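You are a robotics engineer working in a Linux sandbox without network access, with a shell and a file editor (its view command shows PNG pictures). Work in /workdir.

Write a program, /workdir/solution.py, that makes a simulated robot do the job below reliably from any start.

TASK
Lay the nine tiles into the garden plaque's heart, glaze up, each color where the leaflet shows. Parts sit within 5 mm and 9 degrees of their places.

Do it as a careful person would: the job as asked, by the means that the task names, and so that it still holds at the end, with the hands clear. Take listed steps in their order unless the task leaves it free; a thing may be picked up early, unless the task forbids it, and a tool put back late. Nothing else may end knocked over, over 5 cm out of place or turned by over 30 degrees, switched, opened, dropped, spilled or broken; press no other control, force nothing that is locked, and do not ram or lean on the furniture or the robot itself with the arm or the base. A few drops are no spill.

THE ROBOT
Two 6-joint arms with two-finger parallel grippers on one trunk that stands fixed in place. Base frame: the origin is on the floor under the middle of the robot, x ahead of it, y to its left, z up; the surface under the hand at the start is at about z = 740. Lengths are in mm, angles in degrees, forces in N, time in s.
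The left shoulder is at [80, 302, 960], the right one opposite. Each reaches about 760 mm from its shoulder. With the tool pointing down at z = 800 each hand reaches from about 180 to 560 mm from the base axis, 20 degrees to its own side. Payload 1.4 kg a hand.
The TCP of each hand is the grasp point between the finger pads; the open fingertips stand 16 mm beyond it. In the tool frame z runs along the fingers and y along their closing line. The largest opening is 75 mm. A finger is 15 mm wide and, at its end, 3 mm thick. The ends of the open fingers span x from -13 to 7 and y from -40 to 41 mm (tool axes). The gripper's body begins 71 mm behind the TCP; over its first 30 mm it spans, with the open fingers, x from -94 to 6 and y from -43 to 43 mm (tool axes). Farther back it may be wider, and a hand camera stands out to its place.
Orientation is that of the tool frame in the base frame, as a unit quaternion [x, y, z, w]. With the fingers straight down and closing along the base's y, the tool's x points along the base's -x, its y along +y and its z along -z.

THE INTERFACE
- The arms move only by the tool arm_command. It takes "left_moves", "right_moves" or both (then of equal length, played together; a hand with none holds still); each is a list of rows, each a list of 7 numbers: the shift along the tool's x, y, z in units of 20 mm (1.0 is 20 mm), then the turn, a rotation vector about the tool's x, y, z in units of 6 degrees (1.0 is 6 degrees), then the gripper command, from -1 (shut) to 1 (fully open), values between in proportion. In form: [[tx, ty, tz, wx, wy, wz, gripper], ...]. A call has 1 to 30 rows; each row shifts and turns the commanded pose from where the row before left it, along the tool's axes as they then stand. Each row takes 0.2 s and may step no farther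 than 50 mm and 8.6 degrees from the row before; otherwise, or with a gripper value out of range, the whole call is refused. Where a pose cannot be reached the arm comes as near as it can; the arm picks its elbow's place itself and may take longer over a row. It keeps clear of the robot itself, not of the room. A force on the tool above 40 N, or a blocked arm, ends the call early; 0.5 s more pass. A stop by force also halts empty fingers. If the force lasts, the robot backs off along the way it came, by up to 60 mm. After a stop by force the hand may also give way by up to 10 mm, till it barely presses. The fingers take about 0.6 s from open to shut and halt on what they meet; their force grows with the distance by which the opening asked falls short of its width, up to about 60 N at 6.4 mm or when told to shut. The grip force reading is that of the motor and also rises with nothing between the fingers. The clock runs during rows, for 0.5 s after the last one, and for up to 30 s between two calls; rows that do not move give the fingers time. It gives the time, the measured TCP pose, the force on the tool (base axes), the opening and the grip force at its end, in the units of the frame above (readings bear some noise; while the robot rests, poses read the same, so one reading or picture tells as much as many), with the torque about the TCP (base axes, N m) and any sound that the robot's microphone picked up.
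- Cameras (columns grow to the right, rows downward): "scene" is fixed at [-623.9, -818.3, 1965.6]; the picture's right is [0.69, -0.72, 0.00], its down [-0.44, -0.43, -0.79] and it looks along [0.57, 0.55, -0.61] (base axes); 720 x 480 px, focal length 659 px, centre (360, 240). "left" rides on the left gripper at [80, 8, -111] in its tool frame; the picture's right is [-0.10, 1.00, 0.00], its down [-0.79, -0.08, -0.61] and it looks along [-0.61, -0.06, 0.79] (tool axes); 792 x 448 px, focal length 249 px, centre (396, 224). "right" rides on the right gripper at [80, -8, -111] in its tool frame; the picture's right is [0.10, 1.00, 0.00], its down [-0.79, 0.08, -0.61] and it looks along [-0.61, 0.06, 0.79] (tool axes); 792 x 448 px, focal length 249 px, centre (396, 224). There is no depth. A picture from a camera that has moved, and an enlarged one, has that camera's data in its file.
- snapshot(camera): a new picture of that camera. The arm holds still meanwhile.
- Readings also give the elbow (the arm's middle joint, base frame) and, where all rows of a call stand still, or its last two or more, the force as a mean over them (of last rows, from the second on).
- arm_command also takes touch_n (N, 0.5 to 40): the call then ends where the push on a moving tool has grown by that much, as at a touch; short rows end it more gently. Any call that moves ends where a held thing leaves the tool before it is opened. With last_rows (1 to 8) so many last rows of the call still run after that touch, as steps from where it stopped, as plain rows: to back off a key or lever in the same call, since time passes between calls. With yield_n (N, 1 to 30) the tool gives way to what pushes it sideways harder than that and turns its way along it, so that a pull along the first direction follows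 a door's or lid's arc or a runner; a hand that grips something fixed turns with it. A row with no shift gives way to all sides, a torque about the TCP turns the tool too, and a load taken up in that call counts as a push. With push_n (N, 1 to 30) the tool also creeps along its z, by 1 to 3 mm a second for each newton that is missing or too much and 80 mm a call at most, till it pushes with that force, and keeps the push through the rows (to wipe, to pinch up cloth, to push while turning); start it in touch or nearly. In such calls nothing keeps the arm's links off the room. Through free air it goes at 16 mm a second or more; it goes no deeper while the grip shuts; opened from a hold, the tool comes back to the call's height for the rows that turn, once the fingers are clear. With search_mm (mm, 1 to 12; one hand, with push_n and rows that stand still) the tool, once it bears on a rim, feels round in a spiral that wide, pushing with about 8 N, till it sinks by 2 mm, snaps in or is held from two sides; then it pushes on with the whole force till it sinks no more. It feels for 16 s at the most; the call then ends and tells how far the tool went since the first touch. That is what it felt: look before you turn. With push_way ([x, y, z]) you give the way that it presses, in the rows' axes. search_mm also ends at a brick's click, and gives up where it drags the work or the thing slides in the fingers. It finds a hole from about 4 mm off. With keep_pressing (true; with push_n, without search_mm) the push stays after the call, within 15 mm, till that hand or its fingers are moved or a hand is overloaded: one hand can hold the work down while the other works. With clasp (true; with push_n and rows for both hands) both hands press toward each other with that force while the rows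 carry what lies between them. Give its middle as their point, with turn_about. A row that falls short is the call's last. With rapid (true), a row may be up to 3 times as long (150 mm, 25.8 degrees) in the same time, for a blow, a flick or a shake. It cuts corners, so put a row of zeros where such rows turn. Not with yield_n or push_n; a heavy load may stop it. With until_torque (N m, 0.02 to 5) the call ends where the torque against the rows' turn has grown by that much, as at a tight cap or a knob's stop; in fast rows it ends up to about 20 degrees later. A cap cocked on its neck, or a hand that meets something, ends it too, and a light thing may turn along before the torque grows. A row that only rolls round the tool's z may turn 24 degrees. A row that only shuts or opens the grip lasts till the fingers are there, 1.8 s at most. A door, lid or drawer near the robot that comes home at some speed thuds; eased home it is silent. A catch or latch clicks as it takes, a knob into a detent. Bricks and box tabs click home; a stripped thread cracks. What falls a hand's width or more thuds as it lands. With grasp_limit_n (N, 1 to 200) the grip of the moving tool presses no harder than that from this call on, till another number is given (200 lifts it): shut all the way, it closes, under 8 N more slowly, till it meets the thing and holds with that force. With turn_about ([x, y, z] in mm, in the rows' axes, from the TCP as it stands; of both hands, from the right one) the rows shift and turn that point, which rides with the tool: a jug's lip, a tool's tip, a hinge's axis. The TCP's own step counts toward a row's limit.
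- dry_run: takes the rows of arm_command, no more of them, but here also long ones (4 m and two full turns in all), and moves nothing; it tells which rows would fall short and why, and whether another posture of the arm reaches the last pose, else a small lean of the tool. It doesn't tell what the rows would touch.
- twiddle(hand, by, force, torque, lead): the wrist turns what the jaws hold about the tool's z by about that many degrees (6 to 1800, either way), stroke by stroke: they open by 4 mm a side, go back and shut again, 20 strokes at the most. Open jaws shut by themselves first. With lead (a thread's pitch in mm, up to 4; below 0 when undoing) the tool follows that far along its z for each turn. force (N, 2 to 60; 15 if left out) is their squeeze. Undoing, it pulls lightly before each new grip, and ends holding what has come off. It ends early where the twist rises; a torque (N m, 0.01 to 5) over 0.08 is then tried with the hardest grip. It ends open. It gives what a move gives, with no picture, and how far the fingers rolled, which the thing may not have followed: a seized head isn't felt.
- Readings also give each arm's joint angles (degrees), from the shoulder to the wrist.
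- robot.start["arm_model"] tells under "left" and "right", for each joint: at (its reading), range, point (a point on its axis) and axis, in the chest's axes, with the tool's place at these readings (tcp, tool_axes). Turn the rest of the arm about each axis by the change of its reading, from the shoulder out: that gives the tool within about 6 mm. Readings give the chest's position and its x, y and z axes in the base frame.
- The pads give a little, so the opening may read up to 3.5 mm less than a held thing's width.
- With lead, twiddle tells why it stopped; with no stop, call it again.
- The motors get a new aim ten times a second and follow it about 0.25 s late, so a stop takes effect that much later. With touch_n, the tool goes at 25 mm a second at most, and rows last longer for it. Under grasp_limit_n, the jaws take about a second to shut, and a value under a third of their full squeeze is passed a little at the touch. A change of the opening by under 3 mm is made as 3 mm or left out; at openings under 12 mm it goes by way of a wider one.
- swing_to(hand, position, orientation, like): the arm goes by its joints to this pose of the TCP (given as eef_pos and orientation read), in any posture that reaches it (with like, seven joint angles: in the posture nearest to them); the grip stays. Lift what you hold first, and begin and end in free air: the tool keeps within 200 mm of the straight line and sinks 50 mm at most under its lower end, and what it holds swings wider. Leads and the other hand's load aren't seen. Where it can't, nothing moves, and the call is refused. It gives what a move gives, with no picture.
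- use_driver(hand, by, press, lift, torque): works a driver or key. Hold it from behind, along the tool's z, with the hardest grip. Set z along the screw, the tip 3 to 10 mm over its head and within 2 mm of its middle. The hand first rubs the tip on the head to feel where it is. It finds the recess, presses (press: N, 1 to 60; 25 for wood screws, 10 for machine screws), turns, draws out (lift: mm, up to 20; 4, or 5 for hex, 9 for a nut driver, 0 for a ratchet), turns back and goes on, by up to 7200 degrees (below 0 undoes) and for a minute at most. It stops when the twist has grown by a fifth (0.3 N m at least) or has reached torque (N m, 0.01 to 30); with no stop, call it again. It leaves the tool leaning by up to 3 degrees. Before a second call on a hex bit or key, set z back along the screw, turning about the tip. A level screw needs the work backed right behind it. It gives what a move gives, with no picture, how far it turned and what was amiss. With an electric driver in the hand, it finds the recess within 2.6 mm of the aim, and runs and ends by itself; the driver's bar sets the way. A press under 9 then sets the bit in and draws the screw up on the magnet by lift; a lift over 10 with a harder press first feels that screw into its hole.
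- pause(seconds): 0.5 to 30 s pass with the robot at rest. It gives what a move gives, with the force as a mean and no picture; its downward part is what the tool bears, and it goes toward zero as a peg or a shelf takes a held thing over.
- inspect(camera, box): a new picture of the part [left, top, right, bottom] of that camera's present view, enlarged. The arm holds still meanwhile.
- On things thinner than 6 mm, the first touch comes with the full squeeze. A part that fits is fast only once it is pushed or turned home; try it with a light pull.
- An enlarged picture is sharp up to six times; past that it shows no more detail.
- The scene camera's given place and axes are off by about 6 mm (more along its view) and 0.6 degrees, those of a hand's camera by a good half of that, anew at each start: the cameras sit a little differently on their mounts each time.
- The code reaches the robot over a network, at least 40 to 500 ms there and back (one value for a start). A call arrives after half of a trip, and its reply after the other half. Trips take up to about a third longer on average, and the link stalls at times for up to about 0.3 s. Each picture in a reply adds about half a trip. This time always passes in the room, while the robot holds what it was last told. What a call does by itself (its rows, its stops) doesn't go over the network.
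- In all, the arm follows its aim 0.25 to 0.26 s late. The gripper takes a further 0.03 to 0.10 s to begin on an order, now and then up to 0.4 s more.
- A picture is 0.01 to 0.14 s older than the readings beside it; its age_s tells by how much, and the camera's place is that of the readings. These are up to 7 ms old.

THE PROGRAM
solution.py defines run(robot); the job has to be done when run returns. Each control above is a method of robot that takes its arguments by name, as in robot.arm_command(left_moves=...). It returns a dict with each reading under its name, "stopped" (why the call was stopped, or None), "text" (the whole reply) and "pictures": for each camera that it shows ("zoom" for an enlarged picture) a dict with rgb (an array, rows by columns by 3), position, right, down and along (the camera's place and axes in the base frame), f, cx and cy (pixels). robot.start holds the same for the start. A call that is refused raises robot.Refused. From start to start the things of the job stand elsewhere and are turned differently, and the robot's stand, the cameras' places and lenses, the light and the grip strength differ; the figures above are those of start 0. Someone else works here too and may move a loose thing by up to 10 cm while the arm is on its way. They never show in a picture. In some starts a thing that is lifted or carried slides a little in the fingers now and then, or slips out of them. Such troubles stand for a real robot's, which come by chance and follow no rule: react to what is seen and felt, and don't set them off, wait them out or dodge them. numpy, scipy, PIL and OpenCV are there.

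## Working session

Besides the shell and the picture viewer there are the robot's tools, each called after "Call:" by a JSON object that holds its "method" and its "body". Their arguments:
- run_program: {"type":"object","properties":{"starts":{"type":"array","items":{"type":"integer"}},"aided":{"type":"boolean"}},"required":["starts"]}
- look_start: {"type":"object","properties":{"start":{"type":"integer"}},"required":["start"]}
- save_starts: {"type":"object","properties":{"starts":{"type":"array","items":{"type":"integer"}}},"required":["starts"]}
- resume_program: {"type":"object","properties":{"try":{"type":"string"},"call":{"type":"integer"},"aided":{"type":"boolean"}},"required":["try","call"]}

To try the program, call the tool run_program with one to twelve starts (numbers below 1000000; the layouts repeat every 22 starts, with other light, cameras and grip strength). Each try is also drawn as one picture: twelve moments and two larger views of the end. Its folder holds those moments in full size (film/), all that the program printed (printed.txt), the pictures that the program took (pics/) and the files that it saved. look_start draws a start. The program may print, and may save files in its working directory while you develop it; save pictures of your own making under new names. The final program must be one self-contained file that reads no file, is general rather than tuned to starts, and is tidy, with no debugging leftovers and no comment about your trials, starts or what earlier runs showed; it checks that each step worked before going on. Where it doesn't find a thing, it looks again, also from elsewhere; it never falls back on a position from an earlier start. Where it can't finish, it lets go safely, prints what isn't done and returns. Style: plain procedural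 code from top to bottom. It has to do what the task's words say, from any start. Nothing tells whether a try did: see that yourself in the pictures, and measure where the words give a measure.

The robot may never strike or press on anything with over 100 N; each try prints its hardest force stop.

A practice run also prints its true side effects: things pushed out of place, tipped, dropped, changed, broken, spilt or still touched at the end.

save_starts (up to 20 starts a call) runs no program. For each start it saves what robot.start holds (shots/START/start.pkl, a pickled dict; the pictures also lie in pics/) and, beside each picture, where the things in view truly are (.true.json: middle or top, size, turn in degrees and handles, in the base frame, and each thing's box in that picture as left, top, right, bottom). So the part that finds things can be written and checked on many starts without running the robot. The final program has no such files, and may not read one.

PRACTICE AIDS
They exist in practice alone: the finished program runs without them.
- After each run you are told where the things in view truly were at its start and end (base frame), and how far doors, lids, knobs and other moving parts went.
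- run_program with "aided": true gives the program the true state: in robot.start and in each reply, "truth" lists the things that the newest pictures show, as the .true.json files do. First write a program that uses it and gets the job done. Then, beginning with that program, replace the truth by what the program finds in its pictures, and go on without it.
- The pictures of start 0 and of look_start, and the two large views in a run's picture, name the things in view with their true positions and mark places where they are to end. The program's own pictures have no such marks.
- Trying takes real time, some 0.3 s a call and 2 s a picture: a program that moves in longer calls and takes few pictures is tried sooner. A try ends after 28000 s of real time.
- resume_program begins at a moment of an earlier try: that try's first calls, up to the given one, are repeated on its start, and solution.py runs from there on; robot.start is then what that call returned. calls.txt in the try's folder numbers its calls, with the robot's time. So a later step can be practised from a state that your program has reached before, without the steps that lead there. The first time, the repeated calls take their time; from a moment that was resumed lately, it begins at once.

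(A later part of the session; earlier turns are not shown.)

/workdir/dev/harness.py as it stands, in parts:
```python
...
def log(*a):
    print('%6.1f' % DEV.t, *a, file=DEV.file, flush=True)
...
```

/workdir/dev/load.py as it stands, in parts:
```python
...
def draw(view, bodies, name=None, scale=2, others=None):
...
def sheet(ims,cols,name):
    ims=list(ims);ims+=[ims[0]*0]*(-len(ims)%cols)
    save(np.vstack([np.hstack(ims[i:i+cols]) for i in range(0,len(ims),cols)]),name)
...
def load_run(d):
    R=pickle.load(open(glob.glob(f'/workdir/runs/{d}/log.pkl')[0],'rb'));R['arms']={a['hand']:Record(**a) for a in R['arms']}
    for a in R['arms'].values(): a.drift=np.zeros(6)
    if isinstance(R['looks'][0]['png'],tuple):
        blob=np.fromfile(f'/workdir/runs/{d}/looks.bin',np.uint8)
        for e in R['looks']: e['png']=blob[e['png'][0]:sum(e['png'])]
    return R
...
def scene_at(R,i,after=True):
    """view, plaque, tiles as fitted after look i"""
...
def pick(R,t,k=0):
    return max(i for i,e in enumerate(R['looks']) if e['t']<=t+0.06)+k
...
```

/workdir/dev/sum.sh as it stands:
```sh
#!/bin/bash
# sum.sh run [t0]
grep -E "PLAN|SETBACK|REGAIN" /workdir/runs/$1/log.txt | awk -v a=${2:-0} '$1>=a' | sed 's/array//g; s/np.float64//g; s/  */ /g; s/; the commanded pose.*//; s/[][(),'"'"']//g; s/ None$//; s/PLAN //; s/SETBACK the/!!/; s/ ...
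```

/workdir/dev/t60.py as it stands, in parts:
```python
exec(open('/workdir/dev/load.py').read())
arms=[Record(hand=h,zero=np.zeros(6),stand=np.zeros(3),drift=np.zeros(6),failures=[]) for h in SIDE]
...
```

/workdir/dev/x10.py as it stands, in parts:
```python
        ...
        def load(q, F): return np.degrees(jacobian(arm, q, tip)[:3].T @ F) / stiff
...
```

Call:
{"method": "run_program", "body": {"starts": [361,354,348,343,341,366,331]}}

```text
start 361: the program ran to its end; ended at 1412 s after 713 calls; force stops 0; side effects: none; picture: runs/051_start361/film.png
truly, at the start (base frame, mm): teal mosaic tile middle [286.0, -42.0, 747.0], turned 166.0 degrees; orange mosaic tile middle [395.0, 146.0, 747.0], turned 53.0 degrees; green mosaic tile middle [560.0, 171.0, 747.0], turned -50.0 degrees; yellow mosaic tile middle [609.0, 256.0, 747.0], turned -80.0 degrees; pink mosaic tile middle [467.0, 249.0, 747.0], turned -81.0 degrees; blue mosaic tile middle [382.0, -288.0, 747.0], turned -30.0 degrees; red mosaic tile middle [567.0, -364.0, 747.0], turned -57.0 degrees; purple mosaic tile middle [708.0, -430.0, 747.0], turned -40.0 degrees; white mosaic tile middle [698.0, -328.0, 747.0], turned 177.0 degrees; garden plaque middle [515.0, -100.0, 749.0], turned -90.0 degrees; leaflet middle [747.0, -36.0, 873.0], turned -90.0 degrees
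truly, at the end (base frame, mm): teal mosaic tile middle [479.0, -81.0, 760.0], turned -45.0 degrees; orange mosaic tile middle [572.0, -136.0, 760.0], turned -43.0 degrees; green mosaic tile middle [496.0, -138.0, 760.0], turned -45.0 degrees; yellow mosaic tile middle [542.0, -171.0, 760.0], turned -44.0 degrees; pink mosaic tile middle [574.0, -60.0, 760.0], turned -43.0 degrees; blue mosaic tile middle [478.0, -119.0, 760.0], turned -46.0 degrees; red mosaic tile middle [535.0, -25.0, 760.0], turned -45.0 degrees; purple mosaic tile middle [531.0, -171.0, 760.0], turned -43.0 degrees; white mosaic tile middle [535.0, -99.0, 760.0], turned -133.0 degrees; purple candle jar middle [515.0, -630.0, 771.0], turned -90.0 degrees; green candle jar middle [465.0, -715.0, 771.0], turned -90.0 degrees; blue candle jar middle [560.0, -715.0, 771.0], turned -90.0 degrees
Setback: the fingers did not come to rest at the purple tile.
Not done: these tiles are not in their places: white.

start 354: the program ran to its end; ended at 1896 s after 954 calls; force stops 0; side effects: none; picture: runs/051_start354/film.png
truly, at the start (base frame, mm): teal mosaic tile middle [530.0, 76.0, 747.0], turned -105.0 degrees; orange mosaic tile middle [329.0, 172.0, 747.0], turned 168.0 degrees; green mosaic tile middle [646.0, 65.0, 747.0], turned -9.0 degrees; yellow mosaic tile middle [581.0, 252.0, 747.0], turned -36.0 degrees; pink mosaic tile middle [492.0, 181.0, 747.0], turned 70.0 degrees; blue mosaic tile middle [280.0, -222.0, 747.0], turned 119.0 degrees; red mosaic tile middle [405.0, -327.0, 747.0], turned 36.0 degrees; purple mosaic tile middle [248.0, -359.0, 747.0], turned 67.0 degrees; white mosaic tile middle [545.0, -294.0, 747.0], turned 23.0 degrees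; garden plaque middle [515.0, -100.0, 749.0], turned -90.0 degrees
truly, at the end (base frame, mm): teal mosaic tile middle [477.0, -81.0, 760.0], turned -45.0 degrees; orange mosaic tile middle [573.0, -135.0, 760.0], turned -44.0 degrees; green mosaic tile middle [498.0, -137.0, 760.0], turned -46.0 degrees; yellow mosaic tile middle [543.0, -170.0, 760.0], turned -45.0 degrees; pink mosaic tile middle [570.0, -62.0, 760.0], turned -46.0 degrees; blue mosaic tile middle [476.0, -118.0, 760.0], turned 135.0 degrees; red mosaic tile middle [535.0, -23.0, 760.0], turned -45.0 degrees; purple mosaic tile middle [159.0, -350.0, 747.0], turned 68.0 degrees; white mosaic tile middle [534.0, -101.0, 760.0], turned 136.0 degrees; purple candle jar middle [515.0, -630.0, 771.0], turned -90.0 degrees; green candle jar middle [465.0, -715.0, 771.0], turned -90.0 degrees; blue candle jar middle [560.0, -715.0, 771.0], turned -90.0 degrees
Setback: right arm: stopped in row 10 (right hand): the held thing left the tool.
Setback: the purple tile is not where it was seen.
Setback: right arm: out of reach.
Setback: right arm: out of reach.
Setback: right arm: out of reach.
Setback: right arm: out of reach.
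Setback: right arm: out of reach.
Setback: the yellow tile is not where it was seen.
Setback: the orange tile is not where it was seen.
Not done: these tiles are not in their places: teal, purple.

start 348: the program ran to its end; ended at 1240 s after 665 calls; force stops 0; side effects: none; picture: runs/051_start348/film.png
truly, at the start (base frame, mm): teal mosaic tile middle [289.0, -37.0, 747.0], turned -95.0 degrees; orange mosaic tile middle [376.0, 128.0, 747.0], turned -37.0 degrees; green mosaic tile middle [583.0, 155.0, 747.0], turned 174.0 degrees; yellow mosaic tile middle [482.0, 311.0, 747.0], turned 9.0 degrees; pink mosaic tile middle [663.0, 286.0, 747.0], turned -43.0 degrees; blue mosaic tile middle [385.0, -278.0, 747.0], turned 171.0 degrees; red mosaic tile middle [362.0, -437.0, 747.0], turned -85.0 degrees; purple mosaic tile middle [563.0, -268.0, 747.0], turned 167.0 degrees; white mosaic tile middle [513.0, -403.0, 747.0], turned 108.0 degrees; garden plaque middle [515.0, -100.0, 749.0], turned -90.0 degrees
truly, at the end (base frame, mm): teal mosaic tile middle [479.0, -80.0, 760.0], turned -45.0 degrees; orange mosaic tile middle [574.0, -136.0, 760.0], turned -45.0 degrees; green mosaic tile middle [496.0, -138.0, 760.0], turned -45.0 degrees; yellow mosaic tile middle [540.0, -171.0, 760.0], turned -45.0 degrees; pink mosaic tile middle [573.0, -60.0, 760.0], turned -45.0 degrees; blue mosaic tile middle [478.0, -118.0, 760.0], turned 134.0 degrees; red mosaic tile middle [533.0, -23.0, 760.0], turned -45.0 degrees; purple mosaic tile middle [528.0, -169.0, 760.0], turned -43.0 degrees; white mosaic tile middle [534.0, -98.0, 760.0], turned 135.0 degrees; purple candle jar middle [515.0, -630.0, 771.0], turned -90.0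 degrees; green candle jar middle [465.0, -715.0, 771.0], turned -90.0 degrees; blue candle jar middle [560.0, -715.0, 771.0], turned -90.0 degrees; wick bar middle [575.0, -800.0, 748.0], turned 2.0 degrees
Setback: the teal tile is not where it was seen.
All nine tiles lie in their places.

start 343: the program ran to its end; ended at 1478 s after 709 calls; force stops 0; side effects: none; picture: runs/051_start343/film.png
truly, at the start (base frame, mm): teal mosaic tile middle [543.0, 89.0, 747.0], turned -5.0 degrees; orange mosaic tile middle [275.0, 102.0, 747.0], turned 13.0 degrees; green mosaic tile middle [720.0, 125.0, 747.0], turned 129.0 degrees; yellow mosaic tile middle [593.0, 206.0, 747.0], turned -105.0 degrees; pink mosaic tile middle [278.0, 228.0, 747.0], turned 57.0 degrees; blue mosaic tile middle [301.0, -305.0, 747.0], turned -76.0 degrees; red mosaic tile middle [529.0, -369.0, 747.0], turned -71.0 degrees; purple mosaic tile middle [621.0, -309.0, 747.0], turned -155.0 degrees; white mosaic tile middle [563.0, -490.0, 747.0], turned -20.0 degrees; garden plaque middle [515.0, -100.0, 749.0], turned -90.0 degrees
truly, at the end (base frame, mm): teal mosaic tile middle [478.0, -81.0, 760.0], turned -45.0 degrees; orange mosaic tile middle [573.0, -140.0, 760.0], turned -47.0 degrees; green mosaic tile middle [495.0, -139.0, 760.0], turned -45.0 degrees; yellow mosaic tile middle [539.0, -172.0, 760.0], turned -45.0 degrees; pink mosaic tile middle [571.0, -62.0, 760.0], turned -45.0 degrees; blue mosaic tile middle [477.0, -119.0, 760.0], turned -47.0 degrees; red mosaic tile middle [534.0, -24.0, 760.0], turned -45.0 degrees; purple mosaic tile middle [528.0, -168.0, 760.0], turned -44.0 degrees; white mosaic tile middle [536.0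, -102.0, 760.0], turned 45.0 degrees; purple candle jar middle [515.0, -630.0, 771.0], turned -90.0 degrees; green candle jar middle [465.0, -715.0, 771.0], turned -90.0 degrees; blue candle jar middle [560.0, -715.0, 771.0], turned -90.0 degrees; wick bar middle [575.0, -800.0, 748.0], turned 2.0 degrees
Setback: the orange tile is not where it was seen.
All nine tiles lie in their places.

start 341: the program ran to its end; ended at 1277 s after 624 calls; force stops 0; side effects: none; picture: runs/051_start341/film.png
truly, at the start (base frame, mm): teal mosaic tile middle [592.0, 262.0, 747.0], turned -92.0 degrees; orange mosaic tile middle [362.0, 389.0, 747.0], turned 85.0 degrees; green mosaic tile middle [640.0, 410.0, 747.0], turned 96.0 degrees; yellow mosaic tile middle [334.0, 200.0, 747.0], turned -131.0 degrees; pink mosaic tile middle [509.0, 376.0, 747.0], turned 76.0 degrees; blue mosaic tile middle [498.0, -114.0, 747.0], turned -52.0 degrees; red mosaic tile middle [527.0, -229.0, 747.0], turned 97.0 degrees; purple mosaic tile middle [250.0, -81.0, 747.0], turned -102.0 degrees; white mosaic tile middle [662.0, -85.0, 747.0], turned 22.0 degrees; green candle jar middle [465.0, -515.0, 771.0], turned -90.0 degrees; purple candle jar middle [515.0, -430.0, 771.0], turned -90.0 degrees; garden plaque middle [515.0, 100.0, 749.0], turned -90.0 degrees; blue candle jar middle [560.0, -515.0, 771.0], turned -90.0 degrees; wick bar middle [575.0, -600.0, 748.0], turned 2.0 degrees; wick bar middle [580.0, -648.0, 748.0], turned -1.0 degrees
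truly, at the end (base frame, mm): teal mosaic tile middle [479.0, 119.0, 760.0], turned -45.0 degrees; orange mosaic tile middle [572.0, 63.0, 760.0], turned -46.0 degrees; green mosaic tile middle [496.0, 61.0, 760.0], turned -45.0 degrees; yellow mosaic tile middle [540.0, 30.0, 760.0], turned -43.0 degrees; pink mosaic tile middle [573.0, 137.0, 760.0], turned -49.0 degrees; blue mosaic tile middle [478.0, 79.0, 760.0], turned -45.0 degrees; red mosaic tile middle [535.0, 176.0, 760.0], turned -45.0 degrees; purple mosaic tile middle [527.0, 29.0, 760.0], turned -44.0 degrees; white mosaic tile middle [534.0, 100.0, 760.0], turned 45.0 degrees; green candle jar middle [465.0, -515.0, 771.0], turned -90.0 degrees; purple candle jar middle [515.0, -430.0, 771.0], turned -90.0 degrees; blue candle jar middle [560.0, -515.0, 771.0], turned -90.0 degrees; wick bar middle [575.0, -600.0, 748.0], turned 2.0 degrees; wick bar middle [580.0, -648.0, 748.0], turned -1.0 degrees; wick bar middle [575.0, -696.0, 748.0], turned 1.0 degrees; wick bar middle [580.0, -744.0, 748.0], turned -2.0 degrees
Setback: the purple tile is not where it was seen.
Setback: the fingers did not come to rest at the orange tile.
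All nine tiles lie in their places.

start 366: the program ran to its end; ended at 1378 s after 688 calls; force stops 0; side effects: none; picture: runs/051_start366/film.png
truly, at the start (base frame, mm): teal mosaic tile middle [318.0, 93.0, 747.0], turned -68.0 degrees; orange mosaic tile middle [401.0, 196.0, 747.0], turned 122.0 degrees; green mosaic tile middle [626.0, 168.0, 747.0], turned -117.0 degrees; yellow mosaic tile middle [514.0, 279.0, 747.0], turned 173.0 degrees; pink mosaic tile middle [449.0, 357.0, 747.0], turned 107.0 degrees; blue mosaic tile middle [514.0, -210.0, 747.0], turned 66.0 degrees; red mosaic tile middle [358.0, -264.0, 747.0], turned -59.0 degrees; purple mosaic tile middle [520.0, -366.0, 747.0], turned 179.0 degrees; white mosaic tile middle [661.0, -321.0, 747.0], turned -85.0 degrees; green candle jar middle [465.0, -615.0, 771.0], turned -90.0 degrees; garden plaque middle [515.0, 0.0, 749.0], turned -90.0 degrees; purple candle jar middle [515.0, -530.0, 771.0], turned -90.0 degrees; blue candle jar middle [560.0, -615.0, 771.0], turned -90.0 degrees; wick bar middle [575.0, -700.0, 748.0], turned 2.0 degrees
truly, at the end (base frame, mm): teal mosaic tile middle [478.0, 19.0, 760.0], turned -46.0 degrees; orange mosaic tile middle [571.0, -38.0, 760.0], turned -46.0 degrees; green mosaic tile middle [497.0, -37.0, 760.0], turned -45.0 degrees; yellow mosaic tile middle [541.0, -71.0, 760.0], turned -45.0 degrees; pink mosaic tile middle [571.0, 39.0, 760.0], turned -45.0 degrees; blue mosaic tile middle [478.0, -19.0, 760.0], turned 134.0 degrees; red mosaic tile middle [533.0, 77.0, 760.0], turned -45.0 degrees; purple mosaic tile middle [531.0, -71.0, 760.0], turned -45.0 degrees; white mosaic tile middle [535.0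, 0.0, 760.0], turned -45.0 degrees; green candle jar middle [465.0, -615.0, 771.0], turned -90.0 degrees; purple candle jar middle [515.0, -530.0, 771.0], turned -90.0 degrees; blue candle jar middle [560.0, -615.0, 771.0], turned -90.0 degrees; wick bar middle [575.0, -700.0, 748.0], turned 2.0 degrees; wick bar middle [580.0, -748.0, 748.0], turned -1.0 degrees; wick bar middle [575.0, -796.0, 748.0], turned 1.0 degrees
Setback: the teal tile is not where it was seen.
Setback: left arm: stopped in row 12 (left hand): the held thing left the tool.
Setback: left arm: out of reach.
Setback: left arm: out of reach.
Setback: left arm: out of reach.
All nine tiles lie in their places.

start 331: the program ran to its end; ended at 1434 s after 699 calls; force stops 0; side effects: none; picture: runs/051_start331/film.png
truly, at the start (base frame, mm): teal mosaic tile middle [458.0, 222.0, 747.0], turned -165.0 degrees; orange mosaic tile middle [585.0, 304.0, 747.0], turned -124.0 degrees; green mosaic tile middle [552.0, 171.0, 747.0], turned -132.0 degrees; yellow mosaic tile middle [634.0, 167.0, 747.0], turned -161.0 degrees; pink mosaic tile middle [369.0, 264.0, 747.0], turned 166.0 degrees; blue mosaic tile middle [287.0, -51.0, 747.0], turned 82.0 degrees; red mosaic tile middle [603.0, -331.0, 747.0], turned -76.0 degrees; purple mosaic tile middle [388.0, -213.0, 747.0], turned -3.0 degrees; white mosaic tile middle [495.0, -229.0, 747.0], turned -11.0 degrees; garden plaque middle [515.0, 0.0, 749.0], turned -90.0 degrees
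truly, at the end (base frame, mm): teal mosaic tile middle [478.0, 16.0, 760.0], turned -45.0 degrees; orange mosaic tile middle [571.0, -39.0, 760.0], turned -45.0 degrees; green mosaic tile middle [497.0, -39.0, 760.0], turned -45.0 degrees; yellow mosaic tile middle [541.0, -72.0, 760.0], turned -45.0 degrees; pink mosaic tile middle [571.0, 39.0, 760.0], turned -47.0 degrees; blue mosaic tile middle [478.0, -21.0, 760.0], turned 135.0 degrees; red mosaic tile middle [533.0, 76.0, 760.0], turned -45.0 degrees; purple mosaic tile middle [530.0, -69.0, 760.0], turned -44.0 degrees; white mosaic tile middle [536.0, 0.0, 760.0], turned -45.0 degrees; green candle jar middle [465.0, -615.0, 771.0], turned -90.0 degrees; purple candle jar middle [515.0, -530.0, 771.0], turned -90.0 degrees; blue candle jar middle [560.0, -615.0, 771.0], turned -90.0 degrees; wick bar middle [575.0, -700.0, 748.0], turned 2.0 degrees; wick bar middle [580.0, -748.0, 748.0], turned -1.0 degrees
Setback: the blue tile is not where it was seen.
All nine tiles lie in their places.
```

```bash
cd /workdir; W=120 dev/sum.sh 051_start361; echo; grep -E "white" runs/051_start361/log.txt | grep -v -E "rest |MARK|held" | sed 's/array//g; s/np.float64//g; s/  */ /g' | cut -c1-190 | tail -60
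```

```text
 265.6 green left 45 15 275. 75. 15 None None| 312.1 green right 45 8 direct None None| 383.4 blue right 225 0 direct None None| 405.4 SETBACK spoil blue 1.2 -2.3| 432.4 teal left 90 0 350. 25. -135 None None| 480.5 teal right 90 8 direct None None| 552.1 white right 270 37 direct None None| 578.8 SETBACK spoil white 4.1 1. | 614.1 white None None drag right -6.3 -3.2 | 652.6 red right 45 21 direct None None| 675.4 SETBACK spoil red -1.3 3. | 711 pink left 135 0 350. 25. -165 None None| 758.8 pink right 127.5 32 direct None None| 854.2 purple right 22.5 42 direct None None| 887.1 !! fingers did not come to rest at the purple tile| 892.9 purple right 37.5 50 350. 25. 0 None None pull d 644| 939.8 purple right 22.5 27 direct None None| 995 yellow left 67.5 27 350. 25. 165 None None|1045.4 yellow right 315 0 direct None None|1088 SETBACK spoil yellow 2.8 -2.7|1128.8 orange left 315 0 375. 50. 0 None None|1179.7 orange right 315 0 direct None None|1219.2 SETBACK spoil orange 2.8 2.1|1257 white None None drag right -2.3 -5.4 laid|1307.2 white None None None|1317.4 white None None None|1344.7 white None None None|1368.3 white None None None

 178.5 spotted white 0.9 (([ 687.66, -329.86]), 87)
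 552.1 PLAN white ('right', (270.0), 37, '', 'direct') None None None
 560.1 locate white 1.0 [ 2.03 -8.85 -0. 0. -0. -0.63] cam [ 0.07 -0.09 1.18] place up 1.0
 563.2 locate white 1.0 [-2.22 0.8 -0. -0. 0. -0.07] cam [-0.21 -0.09 1.73] place up 1.0
 569.2 locate white 0.95 [-0.17 0.93 0. 0. 0. 0.22] cam [-0.06 0. 0.68] place up 1.0
 578.8 SETBACK spoil white [4.1 1. ]
 614.1 locate white 1.0 [ 0.51 -0. 2.82 -4.53 -4.93 -1.2 ] cam [ 0. 0. -0.] place [ 4.62 1.77 2.82 -0.9 ] up 1.0
 614.1 PLAN white None None ('drag', 'right', ([-6.3, -3.2]), '') None
 622.3 locate white 1.0 [-0.2 0.18 -0.19 0.13 -0.54 -0.21] cam [ 0. 0. -0.] place [ 4.42 1.96 2.63 -1.14] up 1.0
 626.9 locate white 1.0 [ 0.02 -0.1 0.21 -0.16 0.05 -0.03] cam [ 0. 0. -0.] place [ 4.44 1.86 2.84 -1.17] up 1.0
 633.2 locate white 1.0 [-0.17 -0.03 -0.13 0.11 -0.29 0.18] cam [0. 0. 0.] place [ 4.27 1.83 2.71 -1.01] up 1.0
 652.6 locate white 0.97 [ 2.75 2.3 -2.71 4.36 5.77 3.13] cam [ 0. -0. -0.] place [2.59 1.89 0. 2.13] up 1.0
1257.0 PLAN white None None ('drag', 'right', ([-2.3, -5.4]), 'laid') None
1269.6 locate white 0.99 [ 0.26 -0.68 -0. -0. 0. -0.37] cam [-0. 0. -0.] place [1.78 2.86 0. 1.81] up 1.0
1274.9 locate white 0.96 [ 0.14 -0.03 -0. 0. 0. -0.02] cam [0. 0. 0.] place [ 1.9 2.85 -0. 1.72] up 1.0
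1282.5 locate white 0.99 [-0.11 -0.11 0. -0. -0. 0.06] cam [ 0. -0. -0.] place [1. 1.98 0. 1.65] up 1.0
1307.2 locate white 0.97 [ 0.13 2.09 2.51 4.48 -3.31 0.16] cam [-0. -0. -0.] place [-0.48 0.31 2.51 1.8 ] up 1.0
1307.2 PLAN white None None None None
1317.4 PLAN white None None None None
1344.7 PLAN white None None None None
1368.3 PLAN white None None None None
```

```bash
cd /workdir && grep -E "HAUL \(|TEXT|SETBACK|hauled|locate purple" runs/051_start354/log.txt | sed 's/array//g; s/np.float64//g; s/  */ /g; s/cam \[.*//; s/hand out of reach, approached as far as the arm can//' | cut -c1-260 | head -50; echo; grep -E "teal" runs/051_start354/log.txt | grep -v -E "rest |MARK|held" | sed 's/array//g; s/np.float64//g; s/  */ /g' | cut -c1-170 | tail -20; echo; grep -E "HAUL \(|TEXT|hauled" runs/051_start366/log.txt | sed 's/array//g; s/np.float64//g; s/  */ /g; s/hand out of reach, approached as far as the arm can//' | cut -c1-260
```

```text
 170.4 SETBACK test purple [ 271.59 -357.52] to x 177 [ 130.8 -26.09 -201.7 -50. 0. -39. ]
 202.5 locate purple 0.93 [-1.91 0.35 -0. 0. 0. 0.04] 
 205.5 locate purple 0.94 [ 1.46 -0.92 -0. 0. -0. 0.09] 
 208.6 locate purple 0.92 [ 1. 0.65 0. -0. 0. -0.05] 
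 224.9 hauled [-111.28 6.5 -4.76 2.42 7.05 1.37] lead [-0.94 -6.33 1.92 -3. -0.26 0.3 ] [9.3, 0.6, 11.1]
 231.2 locate purple 0.79 [21.56 -3.7 -0. 0. 0. 1.16] 
 235.7 SETBACK now at [ 182.42 -354.64] lost True
 505.5 SETBACK spoil blue [3.5 3.1]
 721.7 SETBACK spoil teal [-2.4 1.8]
 828.6 SETBACK spoil white [ 0.6 -3.1]
 886.0 TEXT stopped in row 10 (right hand): the held thing left the tool; the commanded pose is now the measured one ['stopped in row 10 (right hand): the held thing left the tool; the commanded pose is now the measured one']
 886.0 SETBACK right arm: stopped in row 10 (right hand): the held thing left the tool
 929.5 SETBACK spoil red [-2.6 -0.6]
1108.7 locate purple 0.0 [0. 0. 0. 0. 0. 0.] 
1108.7 SETBACK the purple tile is not where it was seen
1118.9 locate purple 0.57 [-5.15 -1.57 -0. 0. -0. 72.09] 
1118.9 locate purple 0.0 [0. 0. 0. 0. 0. 0.] 
1127.6 locate purple 0.54 [-4.92 -0.88 0. 0. 0. 71.71] 
1127.6 locate purple 0.0 [ 0. 0. -0. -0. 0. 0.] 
1222.1 locate purple 0.73 [-3.47 1.09 -0. 0. 0. 71.95] 
1222.1 locate purple 0.74 [-5.5 -4.69 0. -0. 0. -1.21] 
1222.1 locate purple 0.13 [ 10.71 -21.88 0. 0. -0. 120.73] 
1222.1 locate purple 0.41 [ 20.72 -18.47 -0. -0. 0. 179.04] 
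1222.1 locate purple 0.43 [ -2.8 -2.2 -0. 0. 0. 179.5] 
1222.1 locate purple 0.13 [-16.7 -10.34 0. 0. -0. -6.21] 
1222.1 HAUL ('right', (4.1), ([ 183.05, -355.37]), ([98.95, 0. ]), ([ 134.93, -24.23, -201.7 , -50. , 0. , -39. ]))
1246.4 locate purple 0.76 [-2.79 2.55 0. -0. -0. 0.5 ] 
1248.9 TEXT None ["right : row 6 (row 6: the arm would meet the robot's body; short by 10.0 mm and 0.0 degrees)"]
1248.9 SETBACK right arm: out of reach
1255.3 HAUL ('right', (6.4), ([ 180.26, -352.83]), ([101.74, 0. ]), ([ 131.35, -23.71, -201.27, -50. , -8. , -52. ]))
1265.3 locate purple 0.88 [ 0.5 0.69 0. -0. -0. 0.04] 
1267.8 TEXT None ["right : row 6 (row 6: the arm would meet the robot's body; short by 6.0 mm and 0.0 degrees)"]
1267.8 SETBACK right arm: out of reach
1274.3 HAUL ('right', (7.2), ([ 180.76, -352.13]), ([101.24, 0. ]), ([ 131.53, -23.35, -201.27, -50. , -27. , -52. ]))
1283.2 locate purple 0.89 [ 0.26 -0.38 -0. -0. 0. -0.16] 
1285.9 TEXT None ["right : row 6 (row 6: the arm would meet the robot's body; short by 9.0 mm and 0.0 degrees)"]
1285.9 SETBACK right arm: out of reach
1292.3 HAUL ('right', (9.4), ([ 181.02, -352.51]), ([100.98, 0. ]), ([ 131.92, -23.46, -201.7 , -50. , -15. , -39. ]))
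1300.6 locate purple 0.82 [-0.57 -0.71 -0. 0. 0. -0.33] 
1303.0 TEXT None ["right : row 5 (row 5: the arm would meet the robot's body; short by 7.0 mm and 0.0 degrees)"]
1303.0 SETBACK right arm: out of reach
1309.2 HAUL ('right', (11.5), ([ 180.44, -353.22]), ([101.56, 0. ]), ([ 131.68, -23.84, -201.27, -50. , -32. , -52. ]))
1317.5 locate purple 0.86 [ 0.34 0.66 0. -0. -0. 0.49] 
1320.2 TEXT None ["right : row 6 (row 6: the arm would meet the robot's body; short by 9.0 mm and 0.0 degrees)"]
1320.2 SETBACK right arm: out of reach
1426.9 SETBACK spoil yellow [-4. -1.1]
1549.0 SETBACK spoil orange [-4.2 0.1]
1775.7 SETBACK the yellow tile is not where it was seen
1800.3 SETBACK the orange tile is not where it was seen

1088.5 PLAN teal None None None None
1111.9 PLAN teal None None None None
1222.1 PLAN teal None None None None
1255.3 PLAN teal None None None None
1274.3 PLAN teal None None None None
1292.3 PLAN teal None None None None
1309.2 PLAN teal None None None None
1326.6 PLAN teal None None None None
1379.6 PLAN teal None None None None
1459.7 PLAN teal None None None None
1508.1 PLAN teal None None None None
1589.0 PLAN teal None None None None
1626.9 PLAN teal None None None None
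1687.4 PLAN teal None None None None
1755.5 PLAN teal None None None None
1783.6 PLAN teal None None None None
1806.9 PLAN teal None None None None
1814.6 PLAN teal None None None None
1834.1 PLAN teal None None None None
1853.8 PLAN teal None None None None

 219.6 hauled [-134.68 -14.86 -5.83 -2.55 7.27 5.78] lead [ 1.12 -6.13 3.25 -1.27 7.06 -1.67] [7.8, 0.1, 12.4]
 388.9 HAUL ('left', (3.8), ([182.92, 98.89]), ([99.08, 0. ]), ([ 235.7 , -58.57, -201.27, -0. , 0. , -52. ]))
 442.9 hauled [82.82 -3.09 -3.98 1.19 6.16 2.15] lead [-0.59 -3.18 0.22 -2.22 2.51 -1.55] [-7.0, 0.5, 6.7]
 754.9 TEXT stopped in row 12 (left hand): the held thing left the tool; the commanded pose is now the measured one ['stopped in row 12 (left hand): the held thing left the tool; the commanded pose is now the measured one']
 803.0 TEXT None ["left : row 3 (row 3: the arm would meet the robot's body; short by 9.0 mm and 0.0 degrees)"]
 812.5 TEXT None ["left : row 4 (row 4: the arm would meet the robot's body; short by 5.0 mm and 1.0 degrees)"]
 835.7 TEXT None ['left : row 21 (row 21: joint 4 at its end (1 is at the shoulder); short by 7.0 mm and 2.0 degrees)']
 952.8 TEXT None ['left : row 1 (row 1: joint 4 at its end (1 is at the shoulder); short by 18.0 mm and 3.0 degrees)']
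```

```bash
cd /workdir && grep -E "teal" runs/051_start354/log.txt | grep -v -E "rest |MARK|held" | sed 's/array//g; s/np.float64//g; s/  */ /g' | cut -c1-190 | head -24; echo; awk '$1>=1282 && $1<=1308' runs/051_start361/log.txt | sed 's/array//g; s/np.float64//g; s/  */ /g' | cut -c1-170; echo; awk '$1>=750 && $1<=1000' runs/051_start366/log.txt | grep -E "PLAN|locate|SETBACK|TEXT" | sed 's/array//g; s/np.float64//g; s/  */ /g; s/cam \[.*//' | cut -c1-150
```

```text
 170.4 spotted teal 0.96 (([545.86, 104.47]), -102)
 631.7 PLAN teal ('left', (90.0), 21, '', (([350., 25.]), -135)) None None None
 652.0 locate teal 0.99 [-4.29 -3.2 0. -0. 0. 0.23] cam [ 0.16 -0.03 1.19] place up 1.0
 654.8 locate teal 1.0 [-0.96 -0.21 0. -0. -0. -0.12] cam [0. 0.02 1.05] place up 1.0
 663.6 locate teal 0.99 [ 0.37 0.55 0. -0. 0. -0.11] cam [-0.06 -0.09 0.25] place up 1.0
 683.0 locate teal 1.0 [ 0.14 -0.32 -0. -0. -0. 0.13] cam [-0.02 0.06 0.43] place up 1.0
 683.0 PLAN teal ('right', (90.0), 15, '', 'direct') None None None
 706.1 locate teal 0.98 [-0.76 1.53 0. 0. 0. 0.34] cam [ 0.13 -0.27 -0.3 ] place up 1.0
 709.0 locate teal 0.96 [ 0.23 1.48 -0. -0. -0. 0.05] cam [-0.04 -0.26 0.61] place up 1.0
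 713.4 locate teal 0.99 [-0.12 0.98 0. -0. 0. -0.18] cam [-0.11 0.08 0.49] place up 1.0
 721.7 SETBACK spoil teal [-2.4 1.8]
 752.6 locate teal 0.93 [ 0.41 0.12 1.99 5.22 4.06 -0.32] cam [-0. -0. -0.] place [-1.43 2.47 1.99 -0.31] up 1.0
 752.6 PLAN teal None None ('drag', 'right', ([ 3.7, -3.7]), '') None
 760.4 locate teal 0.95 [-0.51 -0.8 1.19 1.42 1.26 0.48] cam [-0. -0. -0.] place [-1.94 1.67 3.18 0.16] up 1.0
 765.4 locate teal 0.87 [ 0.27 0.53 0.25 -1.79 0.07 0.09] cam [0. 0. 0.] place [-1.66 2.2 3.43 0.16] up 1.0
 772.6 locate teal 0.88 [-0.27 -2.75 -3.43 -4.86 -5.39 -0.86] cam [0. 0. 0.] place [-1.94 -0.55 -0. -0.71] up 1.0
 798.6 locate teal 0.86 [-0.82 3.31 -0.37 0.55 -1.86 -0.06] cam [ 0. 0. -0.] place [-0.18 0.19 -0.37 -0.76] up 1.0
 798.6 PLAN teal None None None None
 859.0 PLAN teal None None None None
 892.7 PLAN teal None None None None
 902.3 PLAN teal None None None None
 960.8 PLAN teal None None None None
 995.9 PLAN teal None None None None
1088.5 PLAN teal None None None None

1282.5 down [ 1.38 -0.04 1.9 0.74 -1.43 -0.21] lead [ 0.12 0.92 -0.17 -0.56 -0.16 -0.01]
1282.5 look 191 right f=321 call 624
1282.5 plaque 0.88 [-0.38 -0.23 0.68 0.31 -0.3 -0.01] drift [ 0.6 -1.99 -0.57]
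1282.5 look 192 right f=711 call 625
1282.5 propped? flat 0.88 tilted 0.99 [-0. 0.15 0.37 0.76 -0.38 0.25]
1282.5 locate white 0.99 [-0.11 -0.11 0. -0. -0. 0.06] cam [ 0. -0. -0.] place [1. 1.98 0. 1.65] up 1.0
1292.2 at rest [-0.4 -0.72 -0.12 0.34 -1.01 -0.1 ] lead [-0.03 -0.08 0.21 -0.12 -0.15 -0. ]
1293.7 dragging [-2.31 -5.38] lead [ 0.05 1.69 0.11 0.07 -0.04 -0. ] [-4.1, -1.7, 3.5]
1295.0 dragging [-2.76 -4.66] lead [-0.17 1.06 1.33 -0.3 -0.11 -0.3 ] [7.0, 3.8, 4.6]
1296.3 dragging [-2.79 -4.01] lead [-0.3 0.87 1.66 0.11 0.01 -0.46] [5.8, 4.1, 4.6]
1297.6 dragging [-2.75 -3.79] lead [-0.38 1.07 1.21 1.26 0.37 -0.59] [6.2, 4.2, 4.1]
1299.0 dragging [-2.63 -3.49] lead [-0.5 0.84 1.62 1.63 0.6 -0.72] [6.7, 4.7, 3.1]
1300.3 dragging [-2.47 -2.98] lead [-0.59 1. 1.23 2.72 0.82 -0.83] [6.4, 5.0, 3.0]
1301.6 dragging [-1.96 -1.98] lead [-0.63 0.77 1.59 3.04 1.07 -0.84] [7.4, 4.6, 2.8]
1302.9 dragging [0.43 0.06] lead [-0.68 0.87 1.35 3.44 1.11 -0.81] [6.1, 4.2, 2.9]
1304.2 relaxed [-0. -1. -0.87]
1307.2 look 193 right f=447 call 639
1307.2 plaque 0.92 [-1.44 1.66 -1.16 0.04 0.16 -0.27] drift [ 0.23 -2.22 0.12]
1307.2 look 194 right f=684 call 640
1307.2 propped? flat 0.72 tilted 0.97 [ 0.2 0.6 2.51 4.48 -3.32 0.41]
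1307.2 locate white 0.97 [ 0.13 2.09 2.51 4.48 -3.31 0.16] cam [-0. -0. -0.] place [-0.48 0.31 2.51 1.8 ] up 1.0
1307.2 MARK white call 640 cpu 229 mem 169
1307.2 entry [-0.56 0.58] seat [-0.58 0.56] wall 2.5 tiles 0.5
1307.2 PLAN white None None None None
1307.2 HAUL None

 751.2 SETBACK spoil pink [ 3.3 -1.7]
 754.9 TEXT stopped in row 12 (left hand): the held thing left the tool; the commanded pose is now the measured one ['stopped in row 12 (left hand): t
 754.9 SETBACK left arm: stopped in row 12 (left hand): the held thing left the tool
 765.6 locate pink 0.99 [ -1.27 -1.46 -0. -179.88 6.48 0. ] 
 765.6 PLAN pink ('left', (315.0), 50, '', (([334., -39.]), 110)) None None None
 773.7 locate pink 1.0 [-0.35 -1.66 0. 0. 0. 0.26] 
 776.7 locate pink 0.99 [-0.96 -1.43 -0. 0. -0. 0.01] 
 803.0 TEXT None ["left hand out of reach, approached as far as the arm can: row 3 (row 3: the arm would meet the robot's body; short by 9.0 mm and 0.
 803.0 SETBACK left arm: out of reach
 812.5 TEXT None ["left hand out of reach, approached as far as the arm can: row 4 (row 4: the arm would meet the robot's body; short by 5.0 mm and 1.
 824.2 locate pink 0.99 [-0.28 2.69 0. -0. 0. -1.86] 
 828.3 PLAN pink standing None ('push', 'right', 0.0, 0, ([-29., -11.]), 'z 782.2', 'lean 0') None None
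 835.7 TEXT None ['left hand out of reach, approached as far as the arm can: row 21 (row 21: joint 4 at its end (1 is at the shoulder); short by 7.0 m
 835.7 SETBACK left arm: out of reach
 838.1 PLAN pink standing None ('push', 'right', (0.0), 0, ([-29., -11.]), 'z 782.2', 'lean 0') None None
 855.6 locate pink 0.94 [ 0.19 3.05 -0. 0. -0. 0.84] 
 858.4 locate pink 0.94 [-0.37 1. 0. -0. 0. -0.08] 
 862.9 locate pink 0.98 [-0.17 -0.31 -0. 0. -0. 0.35] 
 888.7 locate pink 0.5 [ 5.46 0.83 -0. -0. 0. 2.09] 
 895.5 locate pink 0.95 [ -2.04 -1.25 -0. -0. -0. 112.84] 
 895.5 PLAN pink ('right', (315.0), 0, '', (([ 325., -225.]), -45)) None None None
 903.0 locate pink 0.98 [-0.9 0.03 0. 0. 0. 0.4 ] 
 905.9 locate pink 0.98 [ 0.14 0.57 -0. 0. 0. 0.03] 
 911.7 locate pink 0.99 [-0.61 0.44 0. -0. -0. 0.03] 
 938.6 locate pink 0.95 [ 0.73 -0.44 -0. -0. -0. -0.21] 
 938.6 PLAN pink ('left', (322.5), 37, '', 'direct') None None None
 952.8 TEXT None ['left hand out of reach, approached as far as the arm can: row 1 (row 1: joint 4 at its end (1 is at the shoulder); short by 18.0 mm
 952.8 SETBACK left arm: out of reach
 955.3 PLAN pink ('left', (337.5), 27, '', 'direct') None None None
 970.0 locate pink 0.83 [ 3.85 -5.4 0. 0. -0. -0.92] 
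 973.0 locate pink 0.93 [-0.31 1.17 -0. -0. 0. 0.9 ] 
 977.2 locate pink 0.92 [ 0.46 1.21 -0. -0. 0. 0.32] 
```

```bash
cd /workdir && for s in 361 354 348 343 341 366 331; do echo "== $s"; python3 - $s <<'EOF'
import sys,re
L=open(f'runs/051_start{sys.argv[1]}/log.txt').read().split('\n')
for i,l in enumerate(L):
    if "'drag'" in l and 'PLAN' in l:
        name=l.split()[2]; n=0; before=after=None; first=True
        for m in L[i+1:]:
            if 'PLAN' in m: break
            if 'dragging' in m: n+=1; F=m.split('] [')[-1]
            if 'locate' in m and 'place [' in m:
                p=re.sub(r'\s+',' ',m.split('place')[1].split('up')[0])
                if n==0: before=p
                else: after=p
        print(l.split()[0],name,'laid' if 'laid' in l else '-',before,'->',after,'rounds',n,F if n else '')
EOF
done
```

```text
== 361
614.1 white -  [ 4.27 1.83 2.71 -1.01]  ->  [2.59 1.89 0. 2.13]  rounds 6 4.5, 1.8, 2.1]
1257.0 white laid  [1. 1.98 0. 1.65]  ->  [-0.48 0.31 2.51 1.8 ]  rounds 8 6.1, 4.2, 2.9]
== 354
539.2 blue laid  [ 3.32 4.42 -0. -0.16]  ->  [0.1 1.29 0.92 0.88]  rounds 8 6.9, 4.2, 2.2]
752.6 teal -  [-1.94 -0.55 -0. -0.71]  ->  [-0.18 0.19 -0.37 -0.76]  rounds 5 -7.5, -0.2, 3.8]
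960.8 red laid  [-4. -1.08 -0. 0.52]  ->  [ 0.51 0.66 -0. 0.39]  rounds 4 -13.3, -5.0, 2.5]
1589.0 yellow laid  [-3.19 -1.47 0. 0.18]  ->  [-0.7 -0.23 5.94 -0.93]  rounds 5 -9.0, -1.4, 3.4]
1783.6 orange laid  [-0.57 2.27 0. 0.69]  -> None rounds 0 
== 348
332.3 green laid  [ 3.47 -1.56 0. -1.2 ]  ->  [ 0.2 -0.47 -0. 0.42]  rounds 8 7.0, 1.2, 3.9]
651.3 white laid  [ 3.53 -3.21 0. -0.01]  ->  [ 0.32 0.3 0. -0.33]  rounds 9 7.8, 0.7, 2.9]
911.8 purple laid  [ 0.88 5.1 -0. -0.6 ]  ->  [-0.03 2.14 -0. 0.1 ]  rounds 8 6.3, 4.4, 3.5]
1118.5 orange laid  [-4.55 -0.5 -0. -0.51]  ->  [ 0.27 1.24 -0. -0.02]  rounds 5 -10.1, -2.6, 2.6]
1159.0 pink laid  [-3.09 2.14 -0. 0.81]  ->  [ 0.24 1.36 -0. 0.05]  rounds 5 -9.0, -4.2, 2.8]
== 343
474.3 green -  [-3.95 1.44 2.35 -0.09]  ->  [ 4.26 3.8 -2.96 0.64]  rounds 6 -8.5, -2.2, 3.0]
515.4 green -  [ 2.43 3.63 -0. -0.22]  ->  [-2.58 0.26 -0. -0.67]  rounds 8 5.8, 3.5, 4.2]
611.6 blue -  [-1.98 -0.82 2.78 -0.23]  ->  [-1.12 0.46 0. -1.7 ]  rounds 5 -11.9, -3.9, 2.8]
1237.6 yellow laid  [2.48 2.01 0. 1.27]  ->  [-0.97 0.16 0. 1.86]  rounds 7 6.7, 2.2, 1.7]
== 341
761.8 pink laid  [-1.97 -4.08 0. -1.73]  ->  [ 0.71 -1.83 0. -2.44]  rounds 6 -8.9, 0.8, 4.0]
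948.8 white laid  [-2.11 -2.9 0. -0.45]  ->  [-0.38 -0.42 0. -0.02]  rounds 6 -8.6, 1.1, 2.8]
987.1 purple laid  [5.33 0.74 0. 0.76]  ->  [-1.67 -0.46 0. 0.31]  rounds 8 8.2, -2.0, 2.9]
== 366
522.9 teal laid  [ 4.13 4.37 0. -0.71]  ->  [ 0.04 -0.32 0. -0.89]  rounds 8 8.0, -1.4, 4.4]
== 331
311.6 green laid  [-2.34 3.93 -0. 0.16]  ->  [-0.57 0.44 -0. 0.27]  rounds 8 0.4, 2.8, 4.6]
577.9 teal laid  [-0.74 -3.55 0. 0.22]  ->  [-0.33 -3.03 0. 0.2 ]  rounds 8 5.5, -6.8, 3.7]
688.6 white -  [ 4.83 -2.14 3. 0.35]  ->  [ 2.77 -3.04 0. -2.45]  rounds 7 7.5, 3.0, 1.6]
729.2 white laid  [ 2.11 -3.41 0. -2.3 ]  ->  [ 2.66 -2.68 0. -2.41]  rounds 8 7.3, 2.6, 1.9]
766.7 white laid  [ 2.45 -2.78 0. -2.4 ]  ->  [ 2.73 -2.24 0. -2.47]  rounds 8 7.4, 3.2, 1.8]
875.7 red laid  [-3.28 -2.09 0. 0.05]  ->  [ 0.03 -2.17 -0. -0.28]  rounds 5 -8.7, 2.4, 4.2]
```

```bash
cd /workdir && grep -n -E "^ ?(798.6|1626.9) +(look|propped|locate)" runs/051_start354/log.txt | cut -c1-150; grep -A3 -E "locate (yellow|orange)" runs/051_start354/log.txt | grep -E "locate|PLAN" | tail -14 | sed 's/array//g; s/np.float64//g; s/  */ /g' | cut -c1-170; python3 - <<'EOF'
exec(open('/workdir/dev/load.py').read())
ims=[]
for run,t in ('051_start361',1307.2),('051_start354',798.6),('051_start354',1626.9):
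    R=load_run(run); i=pick(R,t)
    v,B=scene_at(R,i)
    for b in B,[]:
        im=draw(v,b,scale=1); im=np.ascontiguousarray(cv2.resize(im,(792,448))[::-1,::-1]);cv2.putText(im,str(i),(5,25),0,.8,(255,255,0),2);ims.append(im)
sheet(ims,2,'a')
EOF
```

```text
417: 798.6 look 121 right f=466 call 410
419: 798.6 look 122 right f=514 call 411
420: 798.6   propped? flat 0.80 tilted 0.86 [-0.23 -0.34 -0.37  0.55 -1.86 -0.06]
421: 798.6   locate teal 0.86 [-0.82  3.31 -0.37  0.55 -1.86 -0.06] cam [ 0.  0. -0.] place [-0.18  0.19 -0.37 -0.76] up 1.0
998:1626.9 look 248 right f=417 call 800
1000:1626.9 look 249 right f=743 call 801
1001:1626.9   propped? flat 0.70 tilted 0.90 [-3.08 -0.75  5.94 -3.71 -2.16 -2.17]
1002:1626.9   locate yellow 0.9 [-1.28 -0.23  5.94 -3.73 -2.13 -1.12] cam [0. 0. 0.] place [-0.7  -0.23  5.94 -0.93] up 1.0
1775.7 locate yellow 0.75 [ -1.3 7.3 -12.36 0.04 1.27 0.17] cam [ 0. 0. -0.] place [1.25 0.12 0. 0.37] up 1.0
1796.4 locate orange 1.0 [ 3.28 3.88 0. 0. -0. 0.55] cam [-0. -0. -0.] place [-0.77 2.33 0. 0.7 ] up 1.0
1800.3 locate orange 0.98 [ 0.04 -0.1 0. 0. -0. 0.07] cam [-0. -0. -0.] place [-0.57 2.27 0. 0.69] up 1.0
1814.6 locate yellow 0.94 [ 0.44 0.11 -0. 0. 0. 0.3 ] cam [-0. -0. 0.] place [ 1.31 0.8 -0. 0.32] up 1.0
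1814.6 locate orange 0.99 [-0.05 -0.06 -0. -0. 0. 0.44] cam [-0. -0. 0.] place [-0.48 2.09 -0. 0.91] up 1.0
1814.6 PLAN teal None None None None
1834.1 locate yellow 0.96 [ 0.39 0.06 -0. -0. 0. 0.24] cam [0. 0. 0.] place [ 1.31 0.8 -0. 0.27] up 1.0
1834.1 locate orange 0.99 [-0.06 -0.11 -0. -0. 0. 0.34] cam [-0. -0. 0.] place [-0.52 2.06 -0. 0.88] up 1.0
1834.1 PLAN teal None None None None
1853.8 locate yellow 0.91 [ 0.3 0.01 -0. 0. 0. 0.29] cam [0. 0. 0.] place [ 1.19 0.77 -0. 0.29] up 1.0
1853.8 locate orange 0.99 [-0.14 -0.11 0. -0. -0. 0.48] cam [-0. -0. 0.] place [-0.57 2.06 -0. 0.91] up 1.0
1853.8 PLAN teal None None None None
1874.8 locate yellow 0.91 [ 0.33 0.07 -0. -0. 0. 0.28] cam [-0. 0. 0.] place [ 1.22 0.8 -0. 0.31] up 1.0
1874.8 locate orange 1.0 [-0.13 -0.12 -0. -0. 0. 0.4 ] cam [-0. -0. 0.] place [-0.6 2.08 -0. 0.9 ] up 1.0
```

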